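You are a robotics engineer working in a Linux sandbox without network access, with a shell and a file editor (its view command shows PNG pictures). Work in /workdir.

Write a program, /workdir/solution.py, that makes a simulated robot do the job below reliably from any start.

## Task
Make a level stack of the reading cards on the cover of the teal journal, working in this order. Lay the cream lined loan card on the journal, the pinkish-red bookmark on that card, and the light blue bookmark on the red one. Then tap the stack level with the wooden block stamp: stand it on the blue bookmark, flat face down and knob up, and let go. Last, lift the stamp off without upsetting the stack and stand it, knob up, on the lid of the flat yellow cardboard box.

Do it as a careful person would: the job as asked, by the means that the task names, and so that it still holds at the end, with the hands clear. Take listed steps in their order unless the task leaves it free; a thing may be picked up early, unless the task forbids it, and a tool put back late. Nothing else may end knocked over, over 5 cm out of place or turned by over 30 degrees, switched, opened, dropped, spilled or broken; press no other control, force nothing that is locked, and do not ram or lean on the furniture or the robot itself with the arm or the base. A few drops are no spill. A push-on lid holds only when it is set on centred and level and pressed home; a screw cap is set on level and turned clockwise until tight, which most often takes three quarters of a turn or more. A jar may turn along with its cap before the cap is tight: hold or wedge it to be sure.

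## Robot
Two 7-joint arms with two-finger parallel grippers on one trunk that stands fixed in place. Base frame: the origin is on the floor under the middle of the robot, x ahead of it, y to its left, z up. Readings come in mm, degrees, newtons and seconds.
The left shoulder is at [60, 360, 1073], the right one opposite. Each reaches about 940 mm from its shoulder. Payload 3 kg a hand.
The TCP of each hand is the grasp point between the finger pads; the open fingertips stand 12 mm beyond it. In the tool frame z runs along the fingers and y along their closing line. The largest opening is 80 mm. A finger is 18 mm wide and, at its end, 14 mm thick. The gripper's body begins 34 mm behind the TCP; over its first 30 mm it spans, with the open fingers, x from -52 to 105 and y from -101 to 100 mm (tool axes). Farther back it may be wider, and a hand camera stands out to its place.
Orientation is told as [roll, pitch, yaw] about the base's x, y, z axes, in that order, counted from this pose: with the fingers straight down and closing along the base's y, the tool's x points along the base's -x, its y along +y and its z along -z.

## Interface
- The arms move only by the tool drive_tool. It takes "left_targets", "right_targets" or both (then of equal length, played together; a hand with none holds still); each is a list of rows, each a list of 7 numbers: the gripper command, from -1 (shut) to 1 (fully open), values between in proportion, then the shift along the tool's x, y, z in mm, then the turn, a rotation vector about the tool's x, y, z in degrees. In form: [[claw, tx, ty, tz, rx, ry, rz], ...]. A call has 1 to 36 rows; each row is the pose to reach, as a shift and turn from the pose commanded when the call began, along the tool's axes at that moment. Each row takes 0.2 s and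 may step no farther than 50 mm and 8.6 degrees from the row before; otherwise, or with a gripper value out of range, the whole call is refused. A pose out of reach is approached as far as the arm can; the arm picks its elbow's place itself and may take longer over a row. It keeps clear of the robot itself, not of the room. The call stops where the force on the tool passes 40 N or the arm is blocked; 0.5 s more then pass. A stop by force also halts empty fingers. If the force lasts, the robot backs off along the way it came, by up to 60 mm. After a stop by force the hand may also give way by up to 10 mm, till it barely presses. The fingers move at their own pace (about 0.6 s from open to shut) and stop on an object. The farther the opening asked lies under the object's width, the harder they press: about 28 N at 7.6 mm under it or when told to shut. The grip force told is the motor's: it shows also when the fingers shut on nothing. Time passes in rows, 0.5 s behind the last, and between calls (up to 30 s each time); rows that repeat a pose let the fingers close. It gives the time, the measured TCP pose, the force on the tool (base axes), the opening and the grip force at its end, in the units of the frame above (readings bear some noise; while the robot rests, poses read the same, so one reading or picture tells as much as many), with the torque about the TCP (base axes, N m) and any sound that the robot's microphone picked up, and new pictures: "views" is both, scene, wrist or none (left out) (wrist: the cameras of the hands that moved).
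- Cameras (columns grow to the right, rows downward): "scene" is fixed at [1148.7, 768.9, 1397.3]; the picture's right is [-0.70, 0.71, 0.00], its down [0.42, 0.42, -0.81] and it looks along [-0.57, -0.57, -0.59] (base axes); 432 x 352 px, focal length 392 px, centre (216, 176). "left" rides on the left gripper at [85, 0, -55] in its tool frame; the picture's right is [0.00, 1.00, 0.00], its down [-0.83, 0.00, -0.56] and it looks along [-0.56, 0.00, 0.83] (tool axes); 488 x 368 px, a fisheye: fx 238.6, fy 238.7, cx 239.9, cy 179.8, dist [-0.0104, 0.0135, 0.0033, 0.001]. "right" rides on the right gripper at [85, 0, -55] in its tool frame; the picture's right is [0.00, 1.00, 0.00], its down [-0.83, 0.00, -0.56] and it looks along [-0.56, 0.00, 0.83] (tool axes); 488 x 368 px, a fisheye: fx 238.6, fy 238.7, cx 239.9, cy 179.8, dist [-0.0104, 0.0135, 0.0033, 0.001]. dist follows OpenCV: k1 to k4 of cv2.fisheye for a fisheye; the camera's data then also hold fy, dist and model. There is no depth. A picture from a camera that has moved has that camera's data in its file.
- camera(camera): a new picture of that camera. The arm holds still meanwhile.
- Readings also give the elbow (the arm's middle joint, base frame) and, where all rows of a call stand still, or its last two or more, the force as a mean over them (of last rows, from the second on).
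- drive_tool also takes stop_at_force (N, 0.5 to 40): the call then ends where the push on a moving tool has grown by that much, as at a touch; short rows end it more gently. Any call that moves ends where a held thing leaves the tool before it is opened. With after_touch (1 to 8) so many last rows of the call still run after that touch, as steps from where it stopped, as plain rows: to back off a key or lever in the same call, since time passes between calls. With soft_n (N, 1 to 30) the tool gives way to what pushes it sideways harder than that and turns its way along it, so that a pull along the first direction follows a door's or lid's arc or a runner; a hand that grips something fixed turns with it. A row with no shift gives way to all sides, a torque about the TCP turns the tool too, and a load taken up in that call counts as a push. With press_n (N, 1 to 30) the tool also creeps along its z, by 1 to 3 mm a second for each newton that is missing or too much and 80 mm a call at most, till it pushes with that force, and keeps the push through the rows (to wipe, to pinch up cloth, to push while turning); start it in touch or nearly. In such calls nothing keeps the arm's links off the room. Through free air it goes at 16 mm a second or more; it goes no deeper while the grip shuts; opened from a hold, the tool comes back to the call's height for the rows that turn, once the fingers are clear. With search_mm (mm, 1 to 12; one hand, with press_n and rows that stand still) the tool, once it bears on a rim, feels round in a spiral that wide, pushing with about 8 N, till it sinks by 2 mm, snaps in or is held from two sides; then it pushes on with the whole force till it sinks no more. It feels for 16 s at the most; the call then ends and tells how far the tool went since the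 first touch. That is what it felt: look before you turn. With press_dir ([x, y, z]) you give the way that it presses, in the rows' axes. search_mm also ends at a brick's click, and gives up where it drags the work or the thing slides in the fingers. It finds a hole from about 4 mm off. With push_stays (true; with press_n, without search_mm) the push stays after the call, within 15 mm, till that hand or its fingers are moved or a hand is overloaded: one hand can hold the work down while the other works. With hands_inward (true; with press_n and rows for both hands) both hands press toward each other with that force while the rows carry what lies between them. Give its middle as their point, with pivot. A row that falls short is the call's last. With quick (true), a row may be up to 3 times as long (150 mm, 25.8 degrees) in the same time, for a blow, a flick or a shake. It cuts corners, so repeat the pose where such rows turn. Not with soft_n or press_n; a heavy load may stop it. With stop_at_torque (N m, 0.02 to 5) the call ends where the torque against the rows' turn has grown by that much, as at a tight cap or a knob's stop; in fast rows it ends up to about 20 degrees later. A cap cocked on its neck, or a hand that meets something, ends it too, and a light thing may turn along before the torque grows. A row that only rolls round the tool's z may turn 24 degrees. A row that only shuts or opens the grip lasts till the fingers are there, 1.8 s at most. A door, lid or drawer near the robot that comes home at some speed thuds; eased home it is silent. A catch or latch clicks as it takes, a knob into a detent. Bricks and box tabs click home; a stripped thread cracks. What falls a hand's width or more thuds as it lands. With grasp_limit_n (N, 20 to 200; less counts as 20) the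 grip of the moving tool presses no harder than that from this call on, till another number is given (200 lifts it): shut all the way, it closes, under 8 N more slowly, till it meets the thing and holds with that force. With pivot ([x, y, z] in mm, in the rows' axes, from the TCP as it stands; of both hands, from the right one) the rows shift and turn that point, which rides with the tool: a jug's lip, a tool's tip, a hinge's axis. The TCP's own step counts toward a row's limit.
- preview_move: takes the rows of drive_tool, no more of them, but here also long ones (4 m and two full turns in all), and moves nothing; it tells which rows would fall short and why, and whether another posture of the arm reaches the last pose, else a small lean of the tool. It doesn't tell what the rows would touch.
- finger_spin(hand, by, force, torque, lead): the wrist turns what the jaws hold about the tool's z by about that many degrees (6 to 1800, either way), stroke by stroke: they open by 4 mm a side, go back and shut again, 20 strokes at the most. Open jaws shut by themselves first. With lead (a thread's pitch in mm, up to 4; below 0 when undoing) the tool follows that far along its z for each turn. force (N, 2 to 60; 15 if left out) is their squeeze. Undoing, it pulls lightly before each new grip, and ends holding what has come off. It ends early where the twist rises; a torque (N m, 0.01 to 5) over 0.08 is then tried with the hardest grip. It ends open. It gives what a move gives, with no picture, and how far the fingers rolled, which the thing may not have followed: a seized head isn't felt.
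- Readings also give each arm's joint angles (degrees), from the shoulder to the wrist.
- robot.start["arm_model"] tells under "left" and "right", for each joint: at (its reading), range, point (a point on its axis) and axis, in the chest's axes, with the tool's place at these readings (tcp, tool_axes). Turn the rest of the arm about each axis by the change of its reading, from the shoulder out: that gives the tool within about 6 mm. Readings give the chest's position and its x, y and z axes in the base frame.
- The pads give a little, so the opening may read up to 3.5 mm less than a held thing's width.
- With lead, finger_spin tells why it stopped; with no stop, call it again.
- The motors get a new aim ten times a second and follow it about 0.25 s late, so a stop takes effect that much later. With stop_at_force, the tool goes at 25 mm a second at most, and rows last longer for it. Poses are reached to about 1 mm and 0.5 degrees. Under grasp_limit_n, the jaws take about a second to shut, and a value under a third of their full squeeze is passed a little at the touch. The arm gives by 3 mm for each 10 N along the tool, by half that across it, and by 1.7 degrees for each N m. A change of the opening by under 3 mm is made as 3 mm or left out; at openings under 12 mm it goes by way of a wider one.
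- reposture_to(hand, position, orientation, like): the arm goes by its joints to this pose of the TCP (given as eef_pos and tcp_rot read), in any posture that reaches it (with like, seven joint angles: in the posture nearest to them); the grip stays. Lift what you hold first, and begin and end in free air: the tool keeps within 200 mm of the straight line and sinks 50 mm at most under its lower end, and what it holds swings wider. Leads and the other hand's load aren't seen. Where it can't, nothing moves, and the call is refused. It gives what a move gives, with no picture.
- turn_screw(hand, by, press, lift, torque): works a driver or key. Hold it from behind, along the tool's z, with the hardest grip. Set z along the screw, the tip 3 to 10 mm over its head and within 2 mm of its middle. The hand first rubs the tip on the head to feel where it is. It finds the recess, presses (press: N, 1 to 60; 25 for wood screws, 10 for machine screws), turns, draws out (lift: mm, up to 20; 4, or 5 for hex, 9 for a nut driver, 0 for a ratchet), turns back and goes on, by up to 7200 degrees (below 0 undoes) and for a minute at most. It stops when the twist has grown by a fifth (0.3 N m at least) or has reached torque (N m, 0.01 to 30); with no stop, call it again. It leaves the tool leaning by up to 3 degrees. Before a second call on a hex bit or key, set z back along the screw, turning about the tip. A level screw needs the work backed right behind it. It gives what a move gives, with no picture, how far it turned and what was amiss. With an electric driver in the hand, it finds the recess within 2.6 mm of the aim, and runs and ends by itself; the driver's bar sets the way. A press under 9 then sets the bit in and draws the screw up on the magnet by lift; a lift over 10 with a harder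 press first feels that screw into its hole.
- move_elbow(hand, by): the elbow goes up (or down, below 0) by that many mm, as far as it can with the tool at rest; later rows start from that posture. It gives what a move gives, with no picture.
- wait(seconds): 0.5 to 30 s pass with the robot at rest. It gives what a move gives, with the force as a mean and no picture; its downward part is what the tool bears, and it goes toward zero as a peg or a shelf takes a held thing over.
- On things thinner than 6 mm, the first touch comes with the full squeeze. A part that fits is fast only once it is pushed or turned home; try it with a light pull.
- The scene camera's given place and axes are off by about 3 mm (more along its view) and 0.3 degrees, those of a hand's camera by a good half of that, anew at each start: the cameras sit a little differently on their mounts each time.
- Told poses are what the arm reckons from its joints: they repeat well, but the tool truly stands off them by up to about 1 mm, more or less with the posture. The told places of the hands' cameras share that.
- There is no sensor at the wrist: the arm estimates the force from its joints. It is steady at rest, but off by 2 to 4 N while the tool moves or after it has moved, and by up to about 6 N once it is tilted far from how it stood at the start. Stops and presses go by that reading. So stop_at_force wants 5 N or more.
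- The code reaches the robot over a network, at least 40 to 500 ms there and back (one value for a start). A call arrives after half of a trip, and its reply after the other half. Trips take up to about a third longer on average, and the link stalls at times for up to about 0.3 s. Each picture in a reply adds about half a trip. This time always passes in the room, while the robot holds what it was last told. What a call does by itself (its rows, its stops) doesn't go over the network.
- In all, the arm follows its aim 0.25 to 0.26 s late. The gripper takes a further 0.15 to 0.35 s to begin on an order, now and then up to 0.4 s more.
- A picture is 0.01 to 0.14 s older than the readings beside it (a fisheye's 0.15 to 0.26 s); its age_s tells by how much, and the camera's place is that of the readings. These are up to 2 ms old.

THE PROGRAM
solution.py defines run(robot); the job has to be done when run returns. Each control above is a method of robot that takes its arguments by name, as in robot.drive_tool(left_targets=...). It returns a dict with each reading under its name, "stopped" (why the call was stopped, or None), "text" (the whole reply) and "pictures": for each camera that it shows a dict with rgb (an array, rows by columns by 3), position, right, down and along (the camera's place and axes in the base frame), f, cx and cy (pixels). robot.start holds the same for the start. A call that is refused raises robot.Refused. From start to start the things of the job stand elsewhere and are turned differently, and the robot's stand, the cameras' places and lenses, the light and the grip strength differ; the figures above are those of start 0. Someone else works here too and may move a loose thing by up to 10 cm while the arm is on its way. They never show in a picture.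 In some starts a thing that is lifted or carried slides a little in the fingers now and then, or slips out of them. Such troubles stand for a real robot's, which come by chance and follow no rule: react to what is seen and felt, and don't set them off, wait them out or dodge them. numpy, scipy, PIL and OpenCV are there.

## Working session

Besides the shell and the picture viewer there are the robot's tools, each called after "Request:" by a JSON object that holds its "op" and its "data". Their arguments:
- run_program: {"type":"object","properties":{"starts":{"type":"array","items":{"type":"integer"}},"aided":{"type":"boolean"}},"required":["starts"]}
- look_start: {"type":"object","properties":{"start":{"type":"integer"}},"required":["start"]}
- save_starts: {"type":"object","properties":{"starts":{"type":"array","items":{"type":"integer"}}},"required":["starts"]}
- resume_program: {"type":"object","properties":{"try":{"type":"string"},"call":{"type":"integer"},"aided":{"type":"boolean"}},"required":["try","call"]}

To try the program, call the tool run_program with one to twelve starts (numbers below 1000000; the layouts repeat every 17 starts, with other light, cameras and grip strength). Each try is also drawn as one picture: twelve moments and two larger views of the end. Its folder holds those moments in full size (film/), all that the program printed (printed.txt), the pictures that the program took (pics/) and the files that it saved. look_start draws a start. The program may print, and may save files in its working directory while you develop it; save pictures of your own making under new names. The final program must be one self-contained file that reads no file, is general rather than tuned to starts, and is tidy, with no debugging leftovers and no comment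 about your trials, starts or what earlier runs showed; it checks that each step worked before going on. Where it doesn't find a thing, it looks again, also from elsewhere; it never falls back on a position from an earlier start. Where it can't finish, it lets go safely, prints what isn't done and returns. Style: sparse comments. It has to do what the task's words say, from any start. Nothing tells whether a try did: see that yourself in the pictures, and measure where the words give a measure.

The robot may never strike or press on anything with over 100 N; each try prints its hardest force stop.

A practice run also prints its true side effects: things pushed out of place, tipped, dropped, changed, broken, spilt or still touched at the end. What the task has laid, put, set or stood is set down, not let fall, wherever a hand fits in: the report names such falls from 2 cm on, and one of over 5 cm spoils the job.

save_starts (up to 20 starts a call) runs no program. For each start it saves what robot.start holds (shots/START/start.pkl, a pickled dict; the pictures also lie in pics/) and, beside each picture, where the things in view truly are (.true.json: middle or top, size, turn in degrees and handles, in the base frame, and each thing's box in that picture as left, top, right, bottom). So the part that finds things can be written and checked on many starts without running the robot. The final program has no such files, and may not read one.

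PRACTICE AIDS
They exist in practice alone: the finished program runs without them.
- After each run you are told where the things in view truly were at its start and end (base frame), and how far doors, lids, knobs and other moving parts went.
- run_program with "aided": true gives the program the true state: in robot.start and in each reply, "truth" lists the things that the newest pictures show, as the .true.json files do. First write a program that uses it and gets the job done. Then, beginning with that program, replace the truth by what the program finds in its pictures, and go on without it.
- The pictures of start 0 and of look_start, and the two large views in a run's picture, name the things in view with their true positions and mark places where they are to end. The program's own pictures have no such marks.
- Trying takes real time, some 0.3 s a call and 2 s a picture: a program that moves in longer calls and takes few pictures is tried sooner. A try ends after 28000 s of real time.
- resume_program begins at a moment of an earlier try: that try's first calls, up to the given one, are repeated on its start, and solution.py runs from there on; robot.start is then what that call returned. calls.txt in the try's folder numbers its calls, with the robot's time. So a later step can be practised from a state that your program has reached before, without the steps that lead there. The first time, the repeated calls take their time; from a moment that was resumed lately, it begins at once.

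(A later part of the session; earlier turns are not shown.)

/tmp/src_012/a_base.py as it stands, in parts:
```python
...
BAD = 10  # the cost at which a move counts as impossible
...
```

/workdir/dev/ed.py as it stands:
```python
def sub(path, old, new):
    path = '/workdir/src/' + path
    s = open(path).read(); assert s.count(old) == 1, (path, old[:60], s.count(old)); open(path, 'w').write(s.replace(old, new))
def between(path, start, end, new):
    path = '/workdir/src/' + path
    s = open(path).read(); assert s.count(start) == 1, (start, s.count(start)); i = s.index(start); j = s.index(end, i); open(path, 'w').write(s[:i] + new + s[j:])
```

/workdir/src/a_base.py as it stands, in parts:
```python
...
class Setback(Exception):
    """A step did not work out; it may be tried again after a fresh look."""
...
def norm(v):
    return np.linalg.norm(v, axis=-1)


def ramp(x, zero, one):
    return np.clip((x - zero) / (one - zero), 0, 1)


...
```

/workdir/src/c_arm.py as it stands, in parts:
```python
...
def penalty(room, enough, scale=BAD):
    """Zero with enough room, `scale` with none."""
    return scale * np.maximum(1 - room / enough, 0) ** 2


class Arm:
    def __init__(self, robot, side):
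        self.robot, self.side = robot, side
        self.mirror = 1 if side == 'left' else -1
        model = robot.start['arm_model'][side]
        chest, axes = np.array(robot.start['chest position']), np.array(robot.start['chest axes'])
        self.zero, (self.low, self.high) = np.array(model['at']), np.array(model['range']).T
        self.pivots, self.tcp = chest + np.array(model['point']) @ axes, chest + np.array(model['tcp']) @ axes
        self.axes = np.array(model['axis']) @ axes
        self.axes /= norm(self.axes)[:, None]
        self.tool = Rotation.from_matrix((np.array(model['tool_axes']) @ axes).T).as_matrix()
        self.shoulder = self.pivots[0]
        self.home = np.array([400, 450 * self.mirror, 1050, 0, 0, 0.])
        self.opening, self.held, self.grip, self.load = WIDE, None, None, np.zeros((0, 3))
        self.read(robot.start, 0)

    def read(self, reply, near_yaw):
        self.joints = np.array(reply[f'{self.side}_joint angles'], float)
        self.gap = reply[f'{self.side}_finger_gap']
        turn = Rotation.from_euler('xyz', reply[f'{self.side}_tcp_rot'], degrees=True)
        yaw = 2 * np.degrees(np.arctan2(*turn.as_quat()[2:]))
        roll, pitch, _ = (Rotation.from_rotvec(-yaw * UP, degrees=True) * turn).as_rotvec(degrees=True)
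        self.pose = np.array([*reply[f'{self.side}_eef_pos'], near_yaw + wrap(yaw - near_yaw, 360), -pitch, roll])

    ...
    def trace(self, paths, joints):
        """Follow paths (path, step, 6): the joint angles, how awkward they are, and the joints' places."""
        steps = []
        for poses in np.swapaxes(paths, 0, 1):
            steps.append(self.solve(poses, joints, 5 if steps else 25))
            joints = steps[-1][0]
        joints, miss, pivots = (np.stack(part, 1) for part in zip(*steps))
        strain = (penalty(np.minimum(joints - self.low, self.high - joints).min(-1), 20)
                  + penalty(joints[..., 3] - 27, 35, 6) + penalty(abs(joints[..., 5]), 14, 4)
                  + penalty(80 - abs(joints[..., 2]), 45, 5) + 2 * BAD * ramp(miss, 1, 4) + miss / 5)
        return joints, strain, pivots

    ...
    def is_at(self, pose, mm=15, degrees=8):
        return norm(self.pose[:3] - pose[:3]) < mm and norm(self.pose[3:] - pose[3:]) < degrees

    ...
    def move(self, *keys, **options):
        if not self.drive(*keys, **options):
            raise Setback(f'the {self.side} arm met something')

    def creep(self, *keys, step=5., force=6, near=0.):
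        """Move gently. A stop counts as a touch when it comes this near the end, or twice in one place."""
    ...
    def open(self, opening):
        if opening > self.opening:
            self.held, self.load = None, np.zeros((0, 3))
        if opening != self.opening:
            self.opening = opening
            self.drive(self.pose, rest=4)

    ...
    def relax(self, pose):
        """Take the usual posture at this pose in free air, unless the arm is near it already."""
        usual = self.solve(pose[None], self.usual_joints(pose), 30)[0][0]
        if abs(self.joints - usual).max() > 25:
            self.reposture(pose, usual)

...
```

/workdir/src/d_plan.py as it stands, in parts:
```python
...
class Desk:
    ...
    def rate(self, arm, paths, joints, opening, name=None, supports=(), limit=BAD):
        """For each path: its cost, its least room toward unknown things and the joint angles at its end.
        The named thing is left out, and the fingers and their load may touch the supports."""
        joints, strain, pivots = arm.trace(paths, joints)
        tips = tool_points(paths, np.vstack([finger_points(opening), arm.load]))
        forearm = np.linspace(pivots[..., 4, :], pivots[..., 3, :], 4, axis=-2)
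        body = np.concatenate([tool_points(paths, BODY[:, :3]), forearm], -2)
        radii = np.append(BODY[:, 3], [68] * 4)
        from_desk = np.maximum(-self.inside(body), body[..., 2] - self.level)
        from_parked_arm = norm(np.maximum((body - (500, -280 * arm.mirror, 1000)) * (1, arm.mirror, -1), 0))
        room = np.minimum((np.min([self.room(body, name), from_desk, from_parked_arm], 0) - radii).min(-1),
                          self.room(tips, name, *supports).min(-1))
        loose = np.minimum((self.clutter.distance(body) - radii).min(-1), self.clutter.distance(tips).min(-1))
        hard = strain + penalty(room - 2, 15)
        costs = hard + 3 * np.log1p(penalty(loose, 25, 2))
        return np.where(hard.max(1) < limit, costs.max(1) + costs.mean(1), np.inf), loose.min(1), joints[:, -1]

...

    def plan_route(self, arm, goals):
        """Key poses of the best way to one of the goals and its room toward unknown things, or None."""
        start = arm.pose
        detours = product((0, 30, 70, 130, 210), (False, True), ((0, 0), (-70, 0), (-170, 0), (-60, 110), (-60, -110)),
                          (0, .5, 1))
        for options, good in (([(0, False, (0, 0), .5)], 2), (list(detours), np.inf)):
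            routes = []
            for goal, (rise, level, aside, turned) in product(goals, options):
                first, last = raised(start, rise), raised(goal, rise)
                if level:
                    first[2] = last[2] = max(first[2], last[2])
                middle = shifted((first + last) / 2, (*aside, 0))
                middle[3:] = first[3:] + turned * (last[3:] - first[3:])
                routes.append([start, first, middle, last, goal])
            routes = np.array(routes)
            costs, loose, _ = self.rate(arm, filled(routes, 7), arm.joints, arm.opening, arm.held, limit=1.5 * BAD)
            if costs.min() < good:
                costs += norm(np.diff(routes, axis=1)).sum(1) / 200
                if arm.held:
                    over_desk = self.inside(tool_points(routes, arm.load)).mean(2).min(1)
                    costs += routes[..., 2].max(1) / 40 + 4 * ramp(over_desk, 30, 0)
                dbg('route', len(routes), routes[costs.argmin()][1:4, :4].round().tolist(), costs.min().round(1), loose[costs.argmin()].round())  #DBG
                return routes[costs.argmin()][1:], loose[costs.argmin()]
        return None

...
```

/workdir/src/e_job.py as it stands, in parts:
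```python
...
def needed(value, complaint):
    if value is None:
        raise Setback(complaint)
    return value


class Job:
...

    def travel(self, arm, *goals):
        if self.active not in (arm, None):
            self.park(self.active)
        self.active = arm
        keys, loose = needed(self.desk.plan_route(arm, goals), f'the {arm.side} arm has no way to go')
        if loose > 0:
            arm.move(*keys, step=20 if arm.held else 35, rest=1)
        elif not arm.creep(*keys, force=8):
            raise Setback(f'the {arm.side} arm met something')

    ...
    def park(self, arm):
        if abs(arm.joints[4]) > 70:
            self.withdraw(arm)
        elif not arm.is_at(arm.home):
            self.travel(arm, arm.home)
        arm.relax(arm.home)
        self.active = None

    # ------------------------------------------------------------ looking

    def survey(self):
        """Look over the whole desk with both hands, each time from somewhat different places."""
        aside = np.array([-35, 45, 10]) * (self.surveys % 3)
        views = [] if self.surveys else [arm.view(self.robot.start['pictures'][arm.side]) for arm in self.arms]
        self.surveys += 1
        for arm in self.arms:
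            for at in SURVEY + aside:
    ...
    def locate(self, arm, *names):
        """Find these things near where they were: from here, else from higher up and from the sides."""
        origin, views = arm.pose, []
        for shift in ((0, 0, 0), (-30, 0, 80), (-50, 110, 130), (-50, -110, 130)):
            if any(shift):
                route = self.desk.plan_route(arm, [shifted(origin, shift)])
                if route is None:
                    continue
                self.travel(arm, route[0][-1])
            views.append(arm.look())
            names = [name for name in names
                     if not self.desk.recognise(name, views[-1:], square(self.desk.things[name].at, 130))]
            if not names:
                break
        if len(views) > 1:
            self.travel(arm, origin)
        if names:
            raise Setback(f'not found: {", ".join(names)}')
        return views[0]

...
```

```bash
cd /workdir && grep -h "reposture" runs/008*/printed.txt runs/012*/log.txt | grep -E "4[45]\.?[0-9]? *\] \[" | sed -E 's/ +/ /g' | cut -c1-110; python3 - <<'P'
exec(open('/workdir/dev/ed.py').read())
sub('d_plan.py', '''        from_parked_arm = norm(np.maximum((body - (500, -280 * arm.mirror, 1000)) * (1, arm.mirror, -1), 0))
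''', '''        parked = np.linspace(arm.shoulder, arm.home[:3], 5) * (1, -1, 1)
        from_parked_arm = norm(np.minimum(body[..., None, :] - parked, (np.inf, np.inf, 0))).min(-1) - 80
''')
sub('c_arm.py', "np.array([400, 450 * self.mirror, 1050, 0, 0, 0.])", "np.array([420, 570 * self.mirror, 1060, 0, 0, 0.])")
sub('c_arm.py', "penalty(80 - abs(joints[..., 2]), 45, 5)", "6 * ramp(abs(joints[..., 2]), 35, 85) ** 2")
sub('d_plan.py', "def plan_route(self, arm, goals):", "def plan_route(self, arm, goals, limit=1.5 * BAD):")
sub('d_plan.py', "arm.held, limit=1.5 * BAD)", "arm.held, limit=limit)")
between('e_job.py', "    def travel(self", "    # ------------------------------------------------------------ looking", '''    def follow(self, arm, route):
        keys, loose = needed(route, f'the {arm.side} arm has no way to go')
        if loose > 0:
            arm.move(*keys, step=20 if arm.held else 35, rest=1)
        elif not arm.creep(*keys, force=8):
            raise Setback(f'the {arm.side} arm met something')

    def activate(self, arm):
        if self.active not in (arm, None):
            self.park(self.active)
        self.active = arm

    def travel(self, arm, goal):
        self.activate(arm)
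        route = self.desk.plan_route(arm, [goal])
        if route is None and not arm.held:
            self.straighten(arm)
            route = self.desk.plan_route(arm, [goal])
        self.follow(arm, route)

    def withdraw(self, arm):
        """Up and back to where the arm is free to change its posture."""
        self.activate(arm)
        goals = [np.array([x, y, 1010, *arm.pose[3:]]) for x in (410, 470)
                 for y in (arm.pose[1], (arm.pose[1] + arm.shoulder[1]) / 2)]
        try:
            self.follow(arm, self.desk.plan_route(arm, goals, np.inf))
        except Setback:
            if arm.pose[2] < self.desk.level + 150:
                raise

    def straighten(self, arm):
        self.withdraw(arm)
        arm.relax(np.array([450, arm.pose[1], 1010, 0, 0, 0]))

    def park(self, arm):
        if abs(arm.joints[4]) > 70:
            self.straighten(arm)
        if not arm.is_at(arm.home):
            self.travel(arm, arm.home)
        arm.relax(arm.home)
        self.active = None

''')
sub('e_job.py', '''        self.withdraw(arm)
        arm.relax(np.array([450, arm.pose[1], 1010, 0, 0, 0]))
        self.inspect''', '''        self.straighten(arm)
        self.inspect''')
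sub('e_job.py', "self.travel(arm, route[0][-1])", "self.follow(arm, route)")
P
dev/all.sh -s 1
```

```text
[55 128s] left reposture [448.3 554.2 961.6 65.7 0.1 -45. ] [ 4. -16. -37. 156. 71. 29. -30.] like [ 4. -16. -
[154 300s] left reposture [428.4 571.7 962.1 63. 0.2 -45.3] [ 4. -18. -43. 157. 63. 32. -30.] like [ 5. -18. -
[48 111s] right reposture [497.5 279. 960.9 -87.6 0.1 45.3] [ 28. 50. 47. 84. -89. 66. -166.] like [ 26. 51. 5
[77 166s] left reposture [388.5 582.4 960.9 95.2 0.2 -45. ] [ 0. -24. -32. 162. 106. 8. -41.] like [ 1. -24. -
[55 133s] left reposture [462.2 539.3 961.7 62.2 0.2 -45.1] [ 5. -14. -36. 155. 71. 31. -31.] like [ 5. -14. -
[46 110s] left reposture [530.2 470.8 961.7 77.3 -0.1 -45.1] [ -9. -6. -1. 148. 106. 17. -34.] like [ -2. -6. 
[55 126s] left reposture [467.5 541.2 961.7 62.7 -0.1 -45.2] [ 5. -13. -36. 154. 72. 32. -31.] like [ 5. -13. 
[54 111s] left reposture [491.8 533.7 961.4 68.8 0.1 -44.9] [ 5. -10. -30. 152. 83. 27. -31.] like [ 3. -10. -
[56 121s] right reposture [453.1 256.8 961.6 -68.6 0.1 45. ] [ 24. 37. 43. 102. -90. 44. -170.] like [ 22. 38.
[45 91s] left reposture [510.6 448.6 961.6 74.2 -0.2 -45.2] [ -1. -10. -8. 152. 106. 17. -35.] like [ 0. -10. 
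[87 192s] left reposture [406.8 684.6 961.7 102. -0.2 -44.9] [ -8. -9. -34. 150. 98. 17. -33.] like [ -6. -9. 
[47 95s] left reposture [488.4 252.5 961.7 109.5 0.1 -44.8] [ 2. -13. 12. 156. -96. 21. -147.] like [ 3. -13. 
[79 163s] right reposture [466.7 298.5 961.1 -73. -0. 45.1] [ 28. 46. 46. 90. -91. 53. -172.] like [ 26. 48. 4
[67 148s] left reposture [502.9 527.3 962.2 83.7 -0.1 -45.1] [ -6. -8. -12. 150. 105. 16. -34.] like [ -4. -8.
0 calls 438 pics 102 sim 747s cpu 29s margin 6 | caL1 caL1 reL2 blL9 stL9 faL8 UPR0 stL3 faL12 faL2 UPR0 stL3 faL11 faL2 UPR0 faL11 faL2 UPR0 stL3 stL6 faL23 faR7 UPR0 stR2 | ['lay [0.] [675. 191. 777.] -47']
1 calls 323 pics 121 sim 458s cpu 28s margin 20 | caL1 caL1 reL2 blL2 stL4 | ['lay [0.] [597.  63. 777.] -66'] Setback: there is no way to handle the fallen stamp Setback: there is no way to handle the fallen stamp Setback: there is no way to handle the fallen
2 calls 355 pics 125 sim 523s cpu 32s margin 22 | caL1 caL1 reR2 reL10 blR8 stR3 stR5 | ['lay [1.8] [584.  38. 777.] -77'] Setback: there is no way to handle the fallen stamp Setback: there is no way to handle the fallen stamp Setback: there is no way to handl
3 calls 240 pics 55 sim 407s cpu 14s margin 16 | caL1 reL2 blL5 stL5 stR6 faR16 faR4 UPR0 stR2 faR10 UPR0 stR2 | ['lay [0.] [680. -44. 777.] -99']
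4 calls 407 pics 101 sim 723s cpu 28s margin 0 | caL1 caL1 caL2 caL1 caL3 reL15 blL7 stL1 stR9 faL16 faL2 UPR0 faR7 UPR0 faL7 UPR0 stR6 | ['lay [0.] [648. 172. 777.] -94'] Setback: the right arm met something Setback: the left arm met something
5 calls 187 pics 41 sim 326s cpu 15s margin 16 | caL1 caL1 reL2 blL3 stL3 stR10 faR5 UPR0 stR5 | ['lay [0.] [576. 189. 777.] -85']
6 calls 310 pics 74 sim 539s cpu 19s margin 15 | caL1 caL1 reL3 reL24 blL12 stL8 stR10 faR6 UPR0 stR2 faR14 faR2 UPR0 stR2 | ['lay [0.] [784.  87. 777.] 1']
7 calls 139 pics 28 sim 245s cpu 10s margin 17 | caL1 caL1 reL2 blL5 stL3 stR9 | ['lay [0.] [631. 193. 777.] -97']
8 calls 293 pics 67 sim 507s cpu 20s margin 13 | caL1 caL1 reL2 reL8 blL7 stL3 stR9 faR9 UPR0 stR2 faR17 faR3 UPR0 stR2 | ['lay [0.2] [660. 181. 777.] 4']
9 calls 346 pics 82 sim 604s cpu 21s margin 0 | caL1 caL2 reL4 blR8 stL8 stR6 faR7 UPR0 stR2 faR12 faR2 UPR0 stR2 faR6 faR8 UPR0 stR2 | ['lay [0.] [692. -30. 777.] -116'] Setback: the right arm met something
10 calls 243 pics 54 sim 424s cpu 14s margin 16 | caL1 caL1 reL2 blR9 blL8 stL3 faL16 faL2 UPR0 stL2 stR8 | ['lay [0.] [614. 172. 777.] -121']
11 calls 416 pics 101 sim 698s cpu 27s margin 0 | caL1 caL1 reL2 blL3 stL1 faL25 faL3 UPR0 stL2 faR8 UPR0 stL7 faL14 faL2 UPR0 stL2 faL16 faR6 UPR0 stR4 stR5 | ['lay [0.4] [645. 249. 777.] 15'] Setback: the right arm met something
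12 calls 186 pics 41 sim 323s cpu 12s margin 16 | caL1 caL1 reR3 blR5 stL8 stL6 faL9 UPR0 stL5 | ['lay [0.3] [697. 105. 777.] -17']
13 calls 330 pics 79 sim 547s cpu 24s margin 8 | caL1 caL3 caL1 reL2 reR11 reL16 blL8 stL1 stL4 faL16 faR6 UPR0 stR2 faL6 UPR0 stL3 | ['lay [0.] [615. 193. 777.] -83']
14 calls 342 pics 82 sim 567s cpu 21s margin 18 | caL1 caL1 caL0 reL4 blL18 blL16 blL2 stL8 faL15 faL2 UPR0 stL2 faL16 faL2 UPR0 stL2 stL4 | ['lay [3.] [653. 278. 777.] -103'] Setback: the blue was not felt to arrive
15 calls 314 pics 70 sim 562s cpu 25s margin 16 | caL1 caL0 reL2 blL7 stL2 faL18 faL4 UPR0 stL2 stR10 faR5 UPR0 stR3 faR5 UPR0 stR4 | ['lay [0.4] [648. 195. 777.] 0']
16 calls 339 pics 124 sim 477s cpu 34s margin 17 | caL1 caL2 reL3 blL3 stL12 stL6 | ['lay [1.3] [653. 242. 777.] -142'] Setback: there is no way to handle the fallen stamp Setback: there is no way to handle the fallen stamp Setback: there is no way to handle t
```

```bash
cd /workdir && grep "edge grips\|plan card" dev/mock/4.txt | sed -E 's/ +/ /g' | cut -c1-170; for n in 1 2 16; do grep "^fell" dev/mock/$n.txt | tail -1 | sed -E 's/ +/ /g'; done; for n in 4 9 11; do echo "== $n"; grep -m1 -B5 "met something" dev/mock/$n.txt | grep -v "picture" | sed -E 's/ +/ /g; s/F \[0 0 0\] //' | cut -c1-150 | tail -5; done
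```

```text
[24 30s] edge grips [((4.5), (630.0), 4), ((4.7), (590.0), -10), ((4.7), (669.0), 4), ((4.9), (630.0), 4)] [ -2. -17. -35. 157. 94. 15. -35.]
[24 30s] plan card left 1.2 [ 0. 0. 13. 270. 0. 0.] 80 [559. 634. 760.] 4
[37 57s] edge grips [((0.7), (669.0), 8), ((1.2), (669.0), 8), ((1.2), (629.0), 8), ((1.4), (709.0), 8)] [ -4. -13. -35. 153. 96. 16. -34.]
[37 57s] plan card left 0.7 [ 0. 0. 13. 180. 0. 0.] 20 [492. 669. 760.] 8
[48 78s] edge grips [((-1.9), (671.0), 8), ((-1.5), (671.0), 8), ((0.2), (671.0), 8), ((0.7), (671.0), 8)] [ -4. -12. -35. 153. 97. 16. -35.]
[79 133s] edge grips [((5.2), (624.0), 4), ((5.2), (664.0), 4), ((5.4), (584.0), -10), ((5.5), (544.0), -24)] [ -2. -17. -34. 157. 95. 14. -35.]
[79 133s] plan card left 2.1 [ 0. 0. 13. 270. 0. 0.] 80 [560. 628. 760.] 4
[92 159s] edge grips [((0.7), (661.0), 6), ((1.1), (621.0), 6), ((1.1), (661.0), 6), ((1.4), (701.0), 6)] [ -3. -14. -36. 154. 94. 16. -34.]
[92 159s] plan card left 0.7 [ 0. 0. 13. 180. 0. 0.] 20 [492. 661. 760.] 6
[103 180s] edge grips [((-1.9), (659.0), 7), ((-1.5), (659.0), 7), ((0.2), (659.0), 7), ((0.4), (659.0), 7)] [ -4. -14. -36. 154. 95. 16. -34.]
[134 233s] edge grips [((2.2), (579.0), -17), ((2.6), (539.0), -17), ((3.4), (619.0), -17), ((3.5), (539.0), -17)] [ 2. -19. -44. 157. 67. 27. -29.]
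[134 233s] plan card left 3.0 [-25. 0. 13. 180. 0. 0.] 20 [496. 579. 760.] -17
[145 251s] edge grips [((-1.0), (579.0), -16), ((1.5), (579.0), -16), ((1.6), (579.0), -16), ((2.7), (619.0), -16)] [ 2. -19. -43. 158. 68. 26. -29.]
fell Thing(name='fallen stamp', at=array([668.50984653, 137.32436467, 760. ]), yaw=295.92546971609727)
fell Thing(name='fallen stamp', at=array([ 701.87972255, -402.96491884, 760. ]), yaw=27.870193898862972)
fell Thing(name='fallen stamp', at=array([678.04369643, 148.87033725, 760. ]), yaw=43.781241786767936)
== 4
[312 553s] r 19 [592. -89.4 822. 5.6 7. 0. ] gap 24.4 q [ 1 32 25 120 -33 28 45] 
[0 0s] plan UP right 0
stop_at_force
[313 557s] r 19 [591. -90.7 836.9 49.8 40.2 0. ] gap 24.4 q [ 20 37 -9 125 -61 -33 28] out of reach
Setback: the right arm met something
== 9
[275 474s] r 5 [ 606.1 -343.4 776.9 55.6 -38. 0. ] gap 24.4 q [-15 46 28 102 -48 76 -16] 
[276 476s] r 4 [ 606.1 -343.4 801.9 55.6 -38. 0. ] gap 24.4 q [-16 43 29 103 -46 78 -17] 
[277 480s] r 19 [ 605.1 -342.8 822. -4.1 7. 0. ] gap 24.4 q [-28 26 27 131 -33 21 30] 
[278 483s] r 19 [ 604.6 -342.5 832.6 -35.5 30.7 0. ] gap 24.4 q [ 18 22 -18 131 -84 14 119] out of reach
Setback: the right arm met something
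== 11
[210 362s] r 12 [639.3 60.8 822. -25.5 7. 0. ] gap 24.4 q [ 30 47 9 88 -18 44 74] 
[0 0s] plan UP right 0
stop_at_force
[211 365s] r 12 [637.1 61.6 840.5 -11.9 48.2 0. ] gap 24.4 q [ 69 47 -34 101 -68 21 119] out of reach
Setback: the right arm met something
```

```bash
cd /workdir && ls && wc -l src/*.py && cat dev/build.sh
```

```text
dev
log.txt
pics
runs
shots
solution.py
src
start0
  120 src/a_base.py
  387 src/b_vision.py
  217 src/c_arm.py
  320 src/d_plan.py
  434 src/e_job.py
 1478 total
#!/bin/bash
cd /workdir
if [ "$1" = final ]; then cat src/*.py | grep -v '#DBG$' > solution.py; else cat src/*.py dev/debug.py > solution.py; fi
python3 -m py_compile solution.py && wc -l solution.py; rm -rf __pycache__
```

```bash
cd /workdir && cat src/a_base.py && cat src/c_arm.py
```

```text
"""Stack the loan card and two bookmarks on the journal, tap them with the stamp, stand the stamp on the box."""
from contextlib import suppress
from copy import deepcopy
from dataclasses import dataclass
from functools import cached_property
from itertools import combinations, product

import cv2
import numpy as np
from scipy import ndimage
from scipy.spatial.transform import Rotation

# Lengths are in mm and angles in degrees. Sizes: length, width, height.
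FALLEN = 'fallen stamp'
SIZE = {'journal': (150, 112, 17.5), 'card': (127, 76, 0.8), 'red': (140, 36, 3), 'blue': (140, 36, 3),
        'box': (100, 75, 22), 'stamp': (56, 28, 73), FALLEN: (73, 56, 28)}
BLOCK_HEIGHT, KNOB_HEIGHT, KNOB_RADIUS, NECK_RADIUS = 21, 60, 13, 7
FALLEN_KNOB, FALLEN_BLOCK = 23.5, -26  # their places along a fallen stamp
HELD_GAP = {'card': (.3, 3), 'red': (31, 39), 'blue': (31, 39), 'stamp': (17, 29), FALLEN: (17, 60)}
TIP, FINGER, WIDE = 12, 14, 80
BAD = 10  # the cost at which a move counts as impossible
UP = np.array([0., 0., 1.])
TOOL_DOWN = np.diag([-1., 1., -1.])


class Setback(Exception):
    """A step did not work out; it may be tried again after a fresh look."""


def unit(angle):
    a = np.radians(angle)
    return np.stack([np.cos(a), np.sin(a), np.zeros_like(a)], -1)


def bearing(v):
    return np.degrees(np.arctan2(v[..., 1], v[..., 0]))


def wrap(angle, period=180):
    return (angle + period / 2) % period - period / 2


def norm(v):
    return np.linalg.norm(v, axis=-1)


def ramp(x, zero, one):
    return np.clip((x - zero) / (one - zero), 0, 1)


def corners(*spans):
    return np.array(list(product(*spans)), float)


def rim(size, step):
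    """Points round a rectangle of this size, and their outward normals."""
    points, normals = [], []
    for axis, sign in product((0, 1), (-1, 1)):
        count = max(3, int(size[1 - axis] / step))
        side = np.zeros((count, 3))
        side[:, axis] = sign * size[axis] / 2
        side[:, 1 - axis] = np.linspace(-1, 1, count) * (size[1 - axis] / 2 - 3)
        points.append(side)
        normals.append(np.tile(sign * np.eye(3)[axis], (count, 1)))
    return np.vstack(points), np.vstack(normals)


@dataclass
class Thing:
    """A thing lying level: `at` is the middle of its underside, `yaw` the way of its long side."""
    name: str
    at: np.ndarray
    yaw: float

    @property
    def size(self):
        return np.array(SIZE[self.name], float)

    @property
    def axes(self):
        return np.array([unit(self.yaw), unit(self.yaw + 90), UP])

    @property
    def top(self):
        return self.at + self.size[2] * UP

    def world(self, local):
        return self.at + np.asarray(local) @ self.axes

    def local(self, points):
        return (points - self.at) @ self.axes.T

    def place(self, poses):
        """Tool poses given in the thing's own axes, in the base frame."""
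        poses = np.asarray(poses, float)
        return np.concatenate([self.world(poses[..., :3]), poses[..., 3:] + (self.yaw, 0, 0)], -1)

    def outline(self, step):
        return self.world(rim(self.size, step)[0])

    def distance(self, points):
        local = self.local(points)
        half = self.size / 2
        if self.name == 'stamp':
            half[2] = BLOCK_HEIGHT / 2
        out = np.abs(local - half[2] * UP) - half
        gap = norm(np.maximum(out, 0)) + np.minimum(out.max(-1), 0)
        if self.name == 'stamp':
            gap = np.minimum(gap, norm(local - np.clip(local[..., 2:], 0, KNOB_HEIGHT) * UP) - KNOB_RADIUS)
        return gap

    def covers(self, point):
        return (abs(self.local(point)[:2]) < self.size[:2] / 2).all()

    def agrees(self, other, tolerance):
        return max(norm(self.at - other.at), abs(wrap(self.yaw - other.yaw))) < tolerance

    def toward(self, goal, share):
        return Thing(self.name, self.at + share * (goal.at - self.at), self.yaw + share * wrap(goal.yaw - self.yaw))



# ---------------------------------------------------------------- moving

def frames(poses):
    """Tool axes of poses (x, y, z, yaw, pitch, roll): turned by yaw from straight down, then with the
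    fingers swung forward by pitch and to the left by roll."""
    yaw, pitch, roll = np.reshape(poses, (-1, 6)).T[3:]
    spin = Rotation.from_rotvec(np.outer(yaw, UP), degrees=True)
    swing = Rotation.from_rotvec(np.column_stack([roll, -pitch, 0 * yaw]), degrees=True)
    return ((spin * swing).as_matrix() @ TOOL_DOWN).reshape(*np.shape(poses)[:-1], 3, 3)


def tool_points(poses, points):
    return poses[..., None, :3] + points @ np.swapaxes(frames(poses), -1, -2)


def shifted(poses, by):
    return poses + np.asarray(by) @ np.eye(3, 6)


def raised(poses, by):
    return shifted(poses, by * UP)


def backed(poses, by):
    return shifted(poses, -by * frames(poses)[..., 2])


def filled(keys, count):
    """Paths through key poses (..., key, 6), with `count` poses on each leg."""
    keys = np.asarray(keys)
    legs = np.linspace(keys[..., :-1, :], keys[..., 1:, :], count, endpoint=False, axis=-2)
    return np.concatenate([legs.reshape(*keys.shape[:-2], -1, 6), keys[..., -1:, :]], -2)


def penalty(room, enough, scale=BAD):
    """Zero with enough room, `scale` with none."""
    return scale * np.maximum(1 - room / enough, 0) ** 2


class Arm:
    def __init__(self, robot, side):
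        self.robot, self.side = robot, side
        self.mirror = 1 if side == 'left' else -1
        model = robot.start['arm_model'][side]
        chest, axes = np.array(robot.start['chest position']), np.array(robot.start['chest axes'])
        self.zero, (self.low, self.high) = np.array(model['at']), np.array(model['range']).T
        self.pivots, self.tcp = chest + np.array(model['point']) @ axes, chest + np.array(model['tcp']) @ axes
        self.axes = np.array(model['axis']) @ axes
        self.axes /= norm(self.axes)[:, None]
        self.tool = Rotation.from_matrix((np.array(model['tool_axes']) @ axes).T).as_matrix()
        self.shoulder = self.pivots[0]
        self.home = np.array([420, 570 * self.mirror, 1060, 0, 0, 0.])
        self.opening, self.held, self.grip, self.load = WIDE, None, None, np.zeros((0, 3))
        self.read(robot.start, 0)

    def read(self, reply, near_yaw):
        self.joints = np.array(reply[f'{self.side}_joint angles'], float)
        self.gap = reply[f'{self.side}_finger_gap']
        turn = Rotation.from_euler('xyz', reply[f'{self.side}_tcp_rot'], degrees=True)
        yaw = 2 * np.degrees(np.arctan2(*turn.as_quat()[2:]))
        roll, pitch, _ = (Rotation.from_rotvec(-yaw * UP, degrees=True) * turn).as_rotvec(degrees=True)
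        self.pose = np.array([*reply[f'{self.side}_eef_pos'], near_yaw + wrap(yaw - near_yaw, 360), -pitch, roll])

    def forward(self, joints):
        angles = np.radians(joints - self.zero)[..., None, None]
        cross = np.cross(np.eye(3), self.axes[:, None])
        turns = np.eye(3) + np.sin(angles) * cross + (1 - np.cos(angles)) * (cross @ cross)
        turn, shift, pivots, axes = np.tile(np.eye(3), (len(joints), 1, 1)), 0, [], []
        for i in range(7):
            pivots.append(turn @ self.pivots[i] + shift)
            axes.append(turn @ self.axes[i])
            turn = turn @ turns[:, i]
            shift = pivots[-1] - turn @ self.pivots[i]
        return turn @ self.tcp + shift, turn @ self.tool, np.stack(pivots, 1), np.stack(axes, 1)

    def solve(self, poses, joints, rounds):
        """Joint angles for the poses by least motion from the given ones, the miss, and the joints' places."""
        wanted = frames(poses)
        joints = np.broadcast_to(joints, (len(poses), 7))
        for left in range(rounds, -1, -1):
            tcp, frame, pivots, axes = self.forward(joints)
            error = np.hstack([(poses[:, :3] - tcp) / 300,
                               Rotation.from_matrix(wanted @ np.swapaxes(frame, 1, 2)).as_rotvec()])
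            miss = 300 * norm(error)
            if not left or miss.max() < .3:
                return joints, miss, pivots
            effect = np.concatenate([np.cross(axes, tcp[:, None] - pivots) / 300, axes], 2)
            damped = np.swapaxes(effect, 1, 2) @ effect + 4e-4 * np.eye(6)
            step = np.degrees(effect @ np.linalg.solve(damped, error[..., None]))[..., 0]
            joints = np.clip(joints + step / np.maximum(1, abs(step).max(1, keepdims=True) / 20), self.low, self.high)

    def trace(self, paths, joints):
        """Follow paths (path, step, 6): the joint angles, how awkward they are, and the joints' places."""
        steps = []
        for poses in np.swapaxes(paths, 0, 1):
            steps.append(self.solve(poses, joints, 5 if steps else 25))
            joints = steps[-1][0]
        joints, miss, pivots = (np.stack(part, 1) for part in zip(*steps))
        strain = (penalty(np.minimum(joints - self.low, self.high - joints).min(-1), 20)
                  + penalty(joints[..., 3] - 27, 35, 6) + penalty(abs(joints[..., 5]), 14, 4)
                  + 6 * ramp(abs(joints[..., 2]), 35, 85) ** 2 + 2 * BAD * ramp(miss, 1, 4) + miss / 5)
        return joints, strain, pivots

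    def usual_joints(self, poses):
        heading = bearing(poses[..., :3] - self.shoulder)
        joints = np.zeros((*heading.shape, 7)) + (0, 25, 0, 110, 0, 45, 0)
        joints[..., 0], joints[..., 6] = -self.mirror * heading, self.mirror * (poses[..., 3] - heading)
        return joints

    def unwound(self, poses):
        """The poses with their yaw brought into the wrist's range."""
        middle = bearing(poses[..., :3] - self.shoulder) + self.mirror * (self.low[6] + self.high[6]) / 2
        poses = np.array(poses)
        poses[..., 3] = middle + wrap(poses[..., 3] - middle, 360)
        return poses

    def onward(self, poses):
        """The poses of a path, turned by whole turns so that it starts near the present yaw."""
        poses = np.array(poses)
        poses[..., 3] -= 360 * round((poses.flat[3] - self.pose[3]) / 360)
        return poses

    def is_at(self, pose, mm=15, degrees=8):
        return norm(self.pose[:3] - pose[:3]) < mm and norm(self.pose[3:] - pose[3:]) < degrees

    def drive(self, *keys, step=30., turn=6., rest=0, **options):
        """Move through the key poses. False if the robot stopped on the way."""
        poses = [self.pose]
        for key in keys:
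            change = key - poses[-1]
            count = int(max(norm(change[:3]) / step, norm(change[3:]) / turn)) + 1
            poses += list(np.linspace(poses[-1], key, count + 1)[1:])
        poses = np.array(poses[1:] + poses[-1:] * rest)
        for part in np.array_split(poses, -(-len(poses) // 22)):
            frame = frames(self.pose)
            rows = np.column_stack([np.full(len(part), 2 * self.opening / WIDE - 1),
                                    (part[:, :3] - self.pose[:3]) @ frame,
                                    Rotation.from_matrix(frame.T @ frames(part)).as_rotvec(degrees=True)])
            if 'press_n' in options:
                options['press_dir'] = (-UP @ frame).tolist()
            yaw = (self.pose[3] + part[-1, 3]) / 2
            reply = self.robot.drive_tool(**{f'{self.side}_targets': rows.tolist()}, **options)
            self.read(reply, yaw)
            dbg_drive(self, part, options, reply)  #DBG
            if self.held and self.gap < HELD_GAP[self.held][0]:
                name, self.held, self.load = self.held, None, np.zeros((0, 3))
                raise Setback(f'the {name} slipped from the fingers')
            if reply['stopped']:
                return False
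            if not self.is_at(part[-1], 10, 6):
                raise Setback(f'the {self.side} arm fell short')
        return True

    def move(self, *keys, **options):
        if not self.drive(*keys, **options):
            raise Setback(f'the {self.side} arm met something')

    def creep(self, *keys, step=5., force=6, near=0.):
        """Move gently. A stop counts as a touch when it comes this near the end, or twice in one place."""
        for key in keys:
            while True:
                before = self.pose
                if self.drive(key, step=step, turn=3, stop_at_force=force):
                    break
                if norm(self.pose[:3] - key[:3]) < near or norm(self.pose - before) < 1.5:
                    return False
        return True

    def touch(self, pose, slack=6):
        """Go down until the tool bears on something. Gives the height of that over the pose, or None."""
        if (self.creep(raised(pose, slack))
                and self.creep(raised(pose, -slack), step=1.5, force=5, near=slack + 1.5)):
            return None
        return self.pose[2] - pose[2]

    def open(self, opening):
        if opening > self.opening:
            self.held, self.load = None, np.zeros((0, 3))
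        if opening != self.opening:
            self.opening = opening
            self.drive(self.pose, rest=4)

    def take(self, thing, grip=None):
        """Shut the fingers on the thing, which has to be between them."""
        self.open(0)
        least, most = HELD_GAP[thing.name]
        if not least <= self.gap <= most:
            raise Setback(f'the fingers missed the {thing.name}')
        self.held, self.grip = thing.name, grip
        height = BLOCK_HEIGHT if thing.name == 'stamp' else thing.size[2]
        outline = thing.outline(18)
        self.load = (np.vstack([outline, outline + height * UP]) - self.pose[:3]) @ frames(self.pose)

    def reposture(self, pose, joints):
        turn = Rotation.from_matrix(frames(pose) @ TOOL_DOWN).as_euler('xyz', degrees=True)
        reply = self.robot.reposture_to(hand=self.side, position=pose[:3].tolist(), orientation=turn.tolist(),
                                        like=np.clip(joints, self.low, self.high).tolist())
        self.read(reply, pose[3])
        dbg(self.side, 'reposture', self.pose.round(1), self.joints.round(), 'like', joints.round(), reply['stopped'])  #DBG
        if reply['stopped']:
            raise Setback(f'the {self.side} arm met something')

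    def relax(self, pose):
        """Take the usual posture at this pose in free air, unless the arm is near it already."""
        usual = self.solve(pose[None], self.usual_joints(pose), 30)[0][0]
        if abs(self.joints - usual).max() > 25:
            self.reposture(pose, usual)

    def look(self):
        picture = self.robot.camera(camera=self.side)['pictures'][self.side]
        dbg_picture(self, picture)  #DBG
        return self.view(picture, tool_points(self.pose, self.load) if self.held else None)

    def view(self, picture, load=None):
        return View(picture, (self.pose[:3], frames(self.pose), self.gap), load)
```

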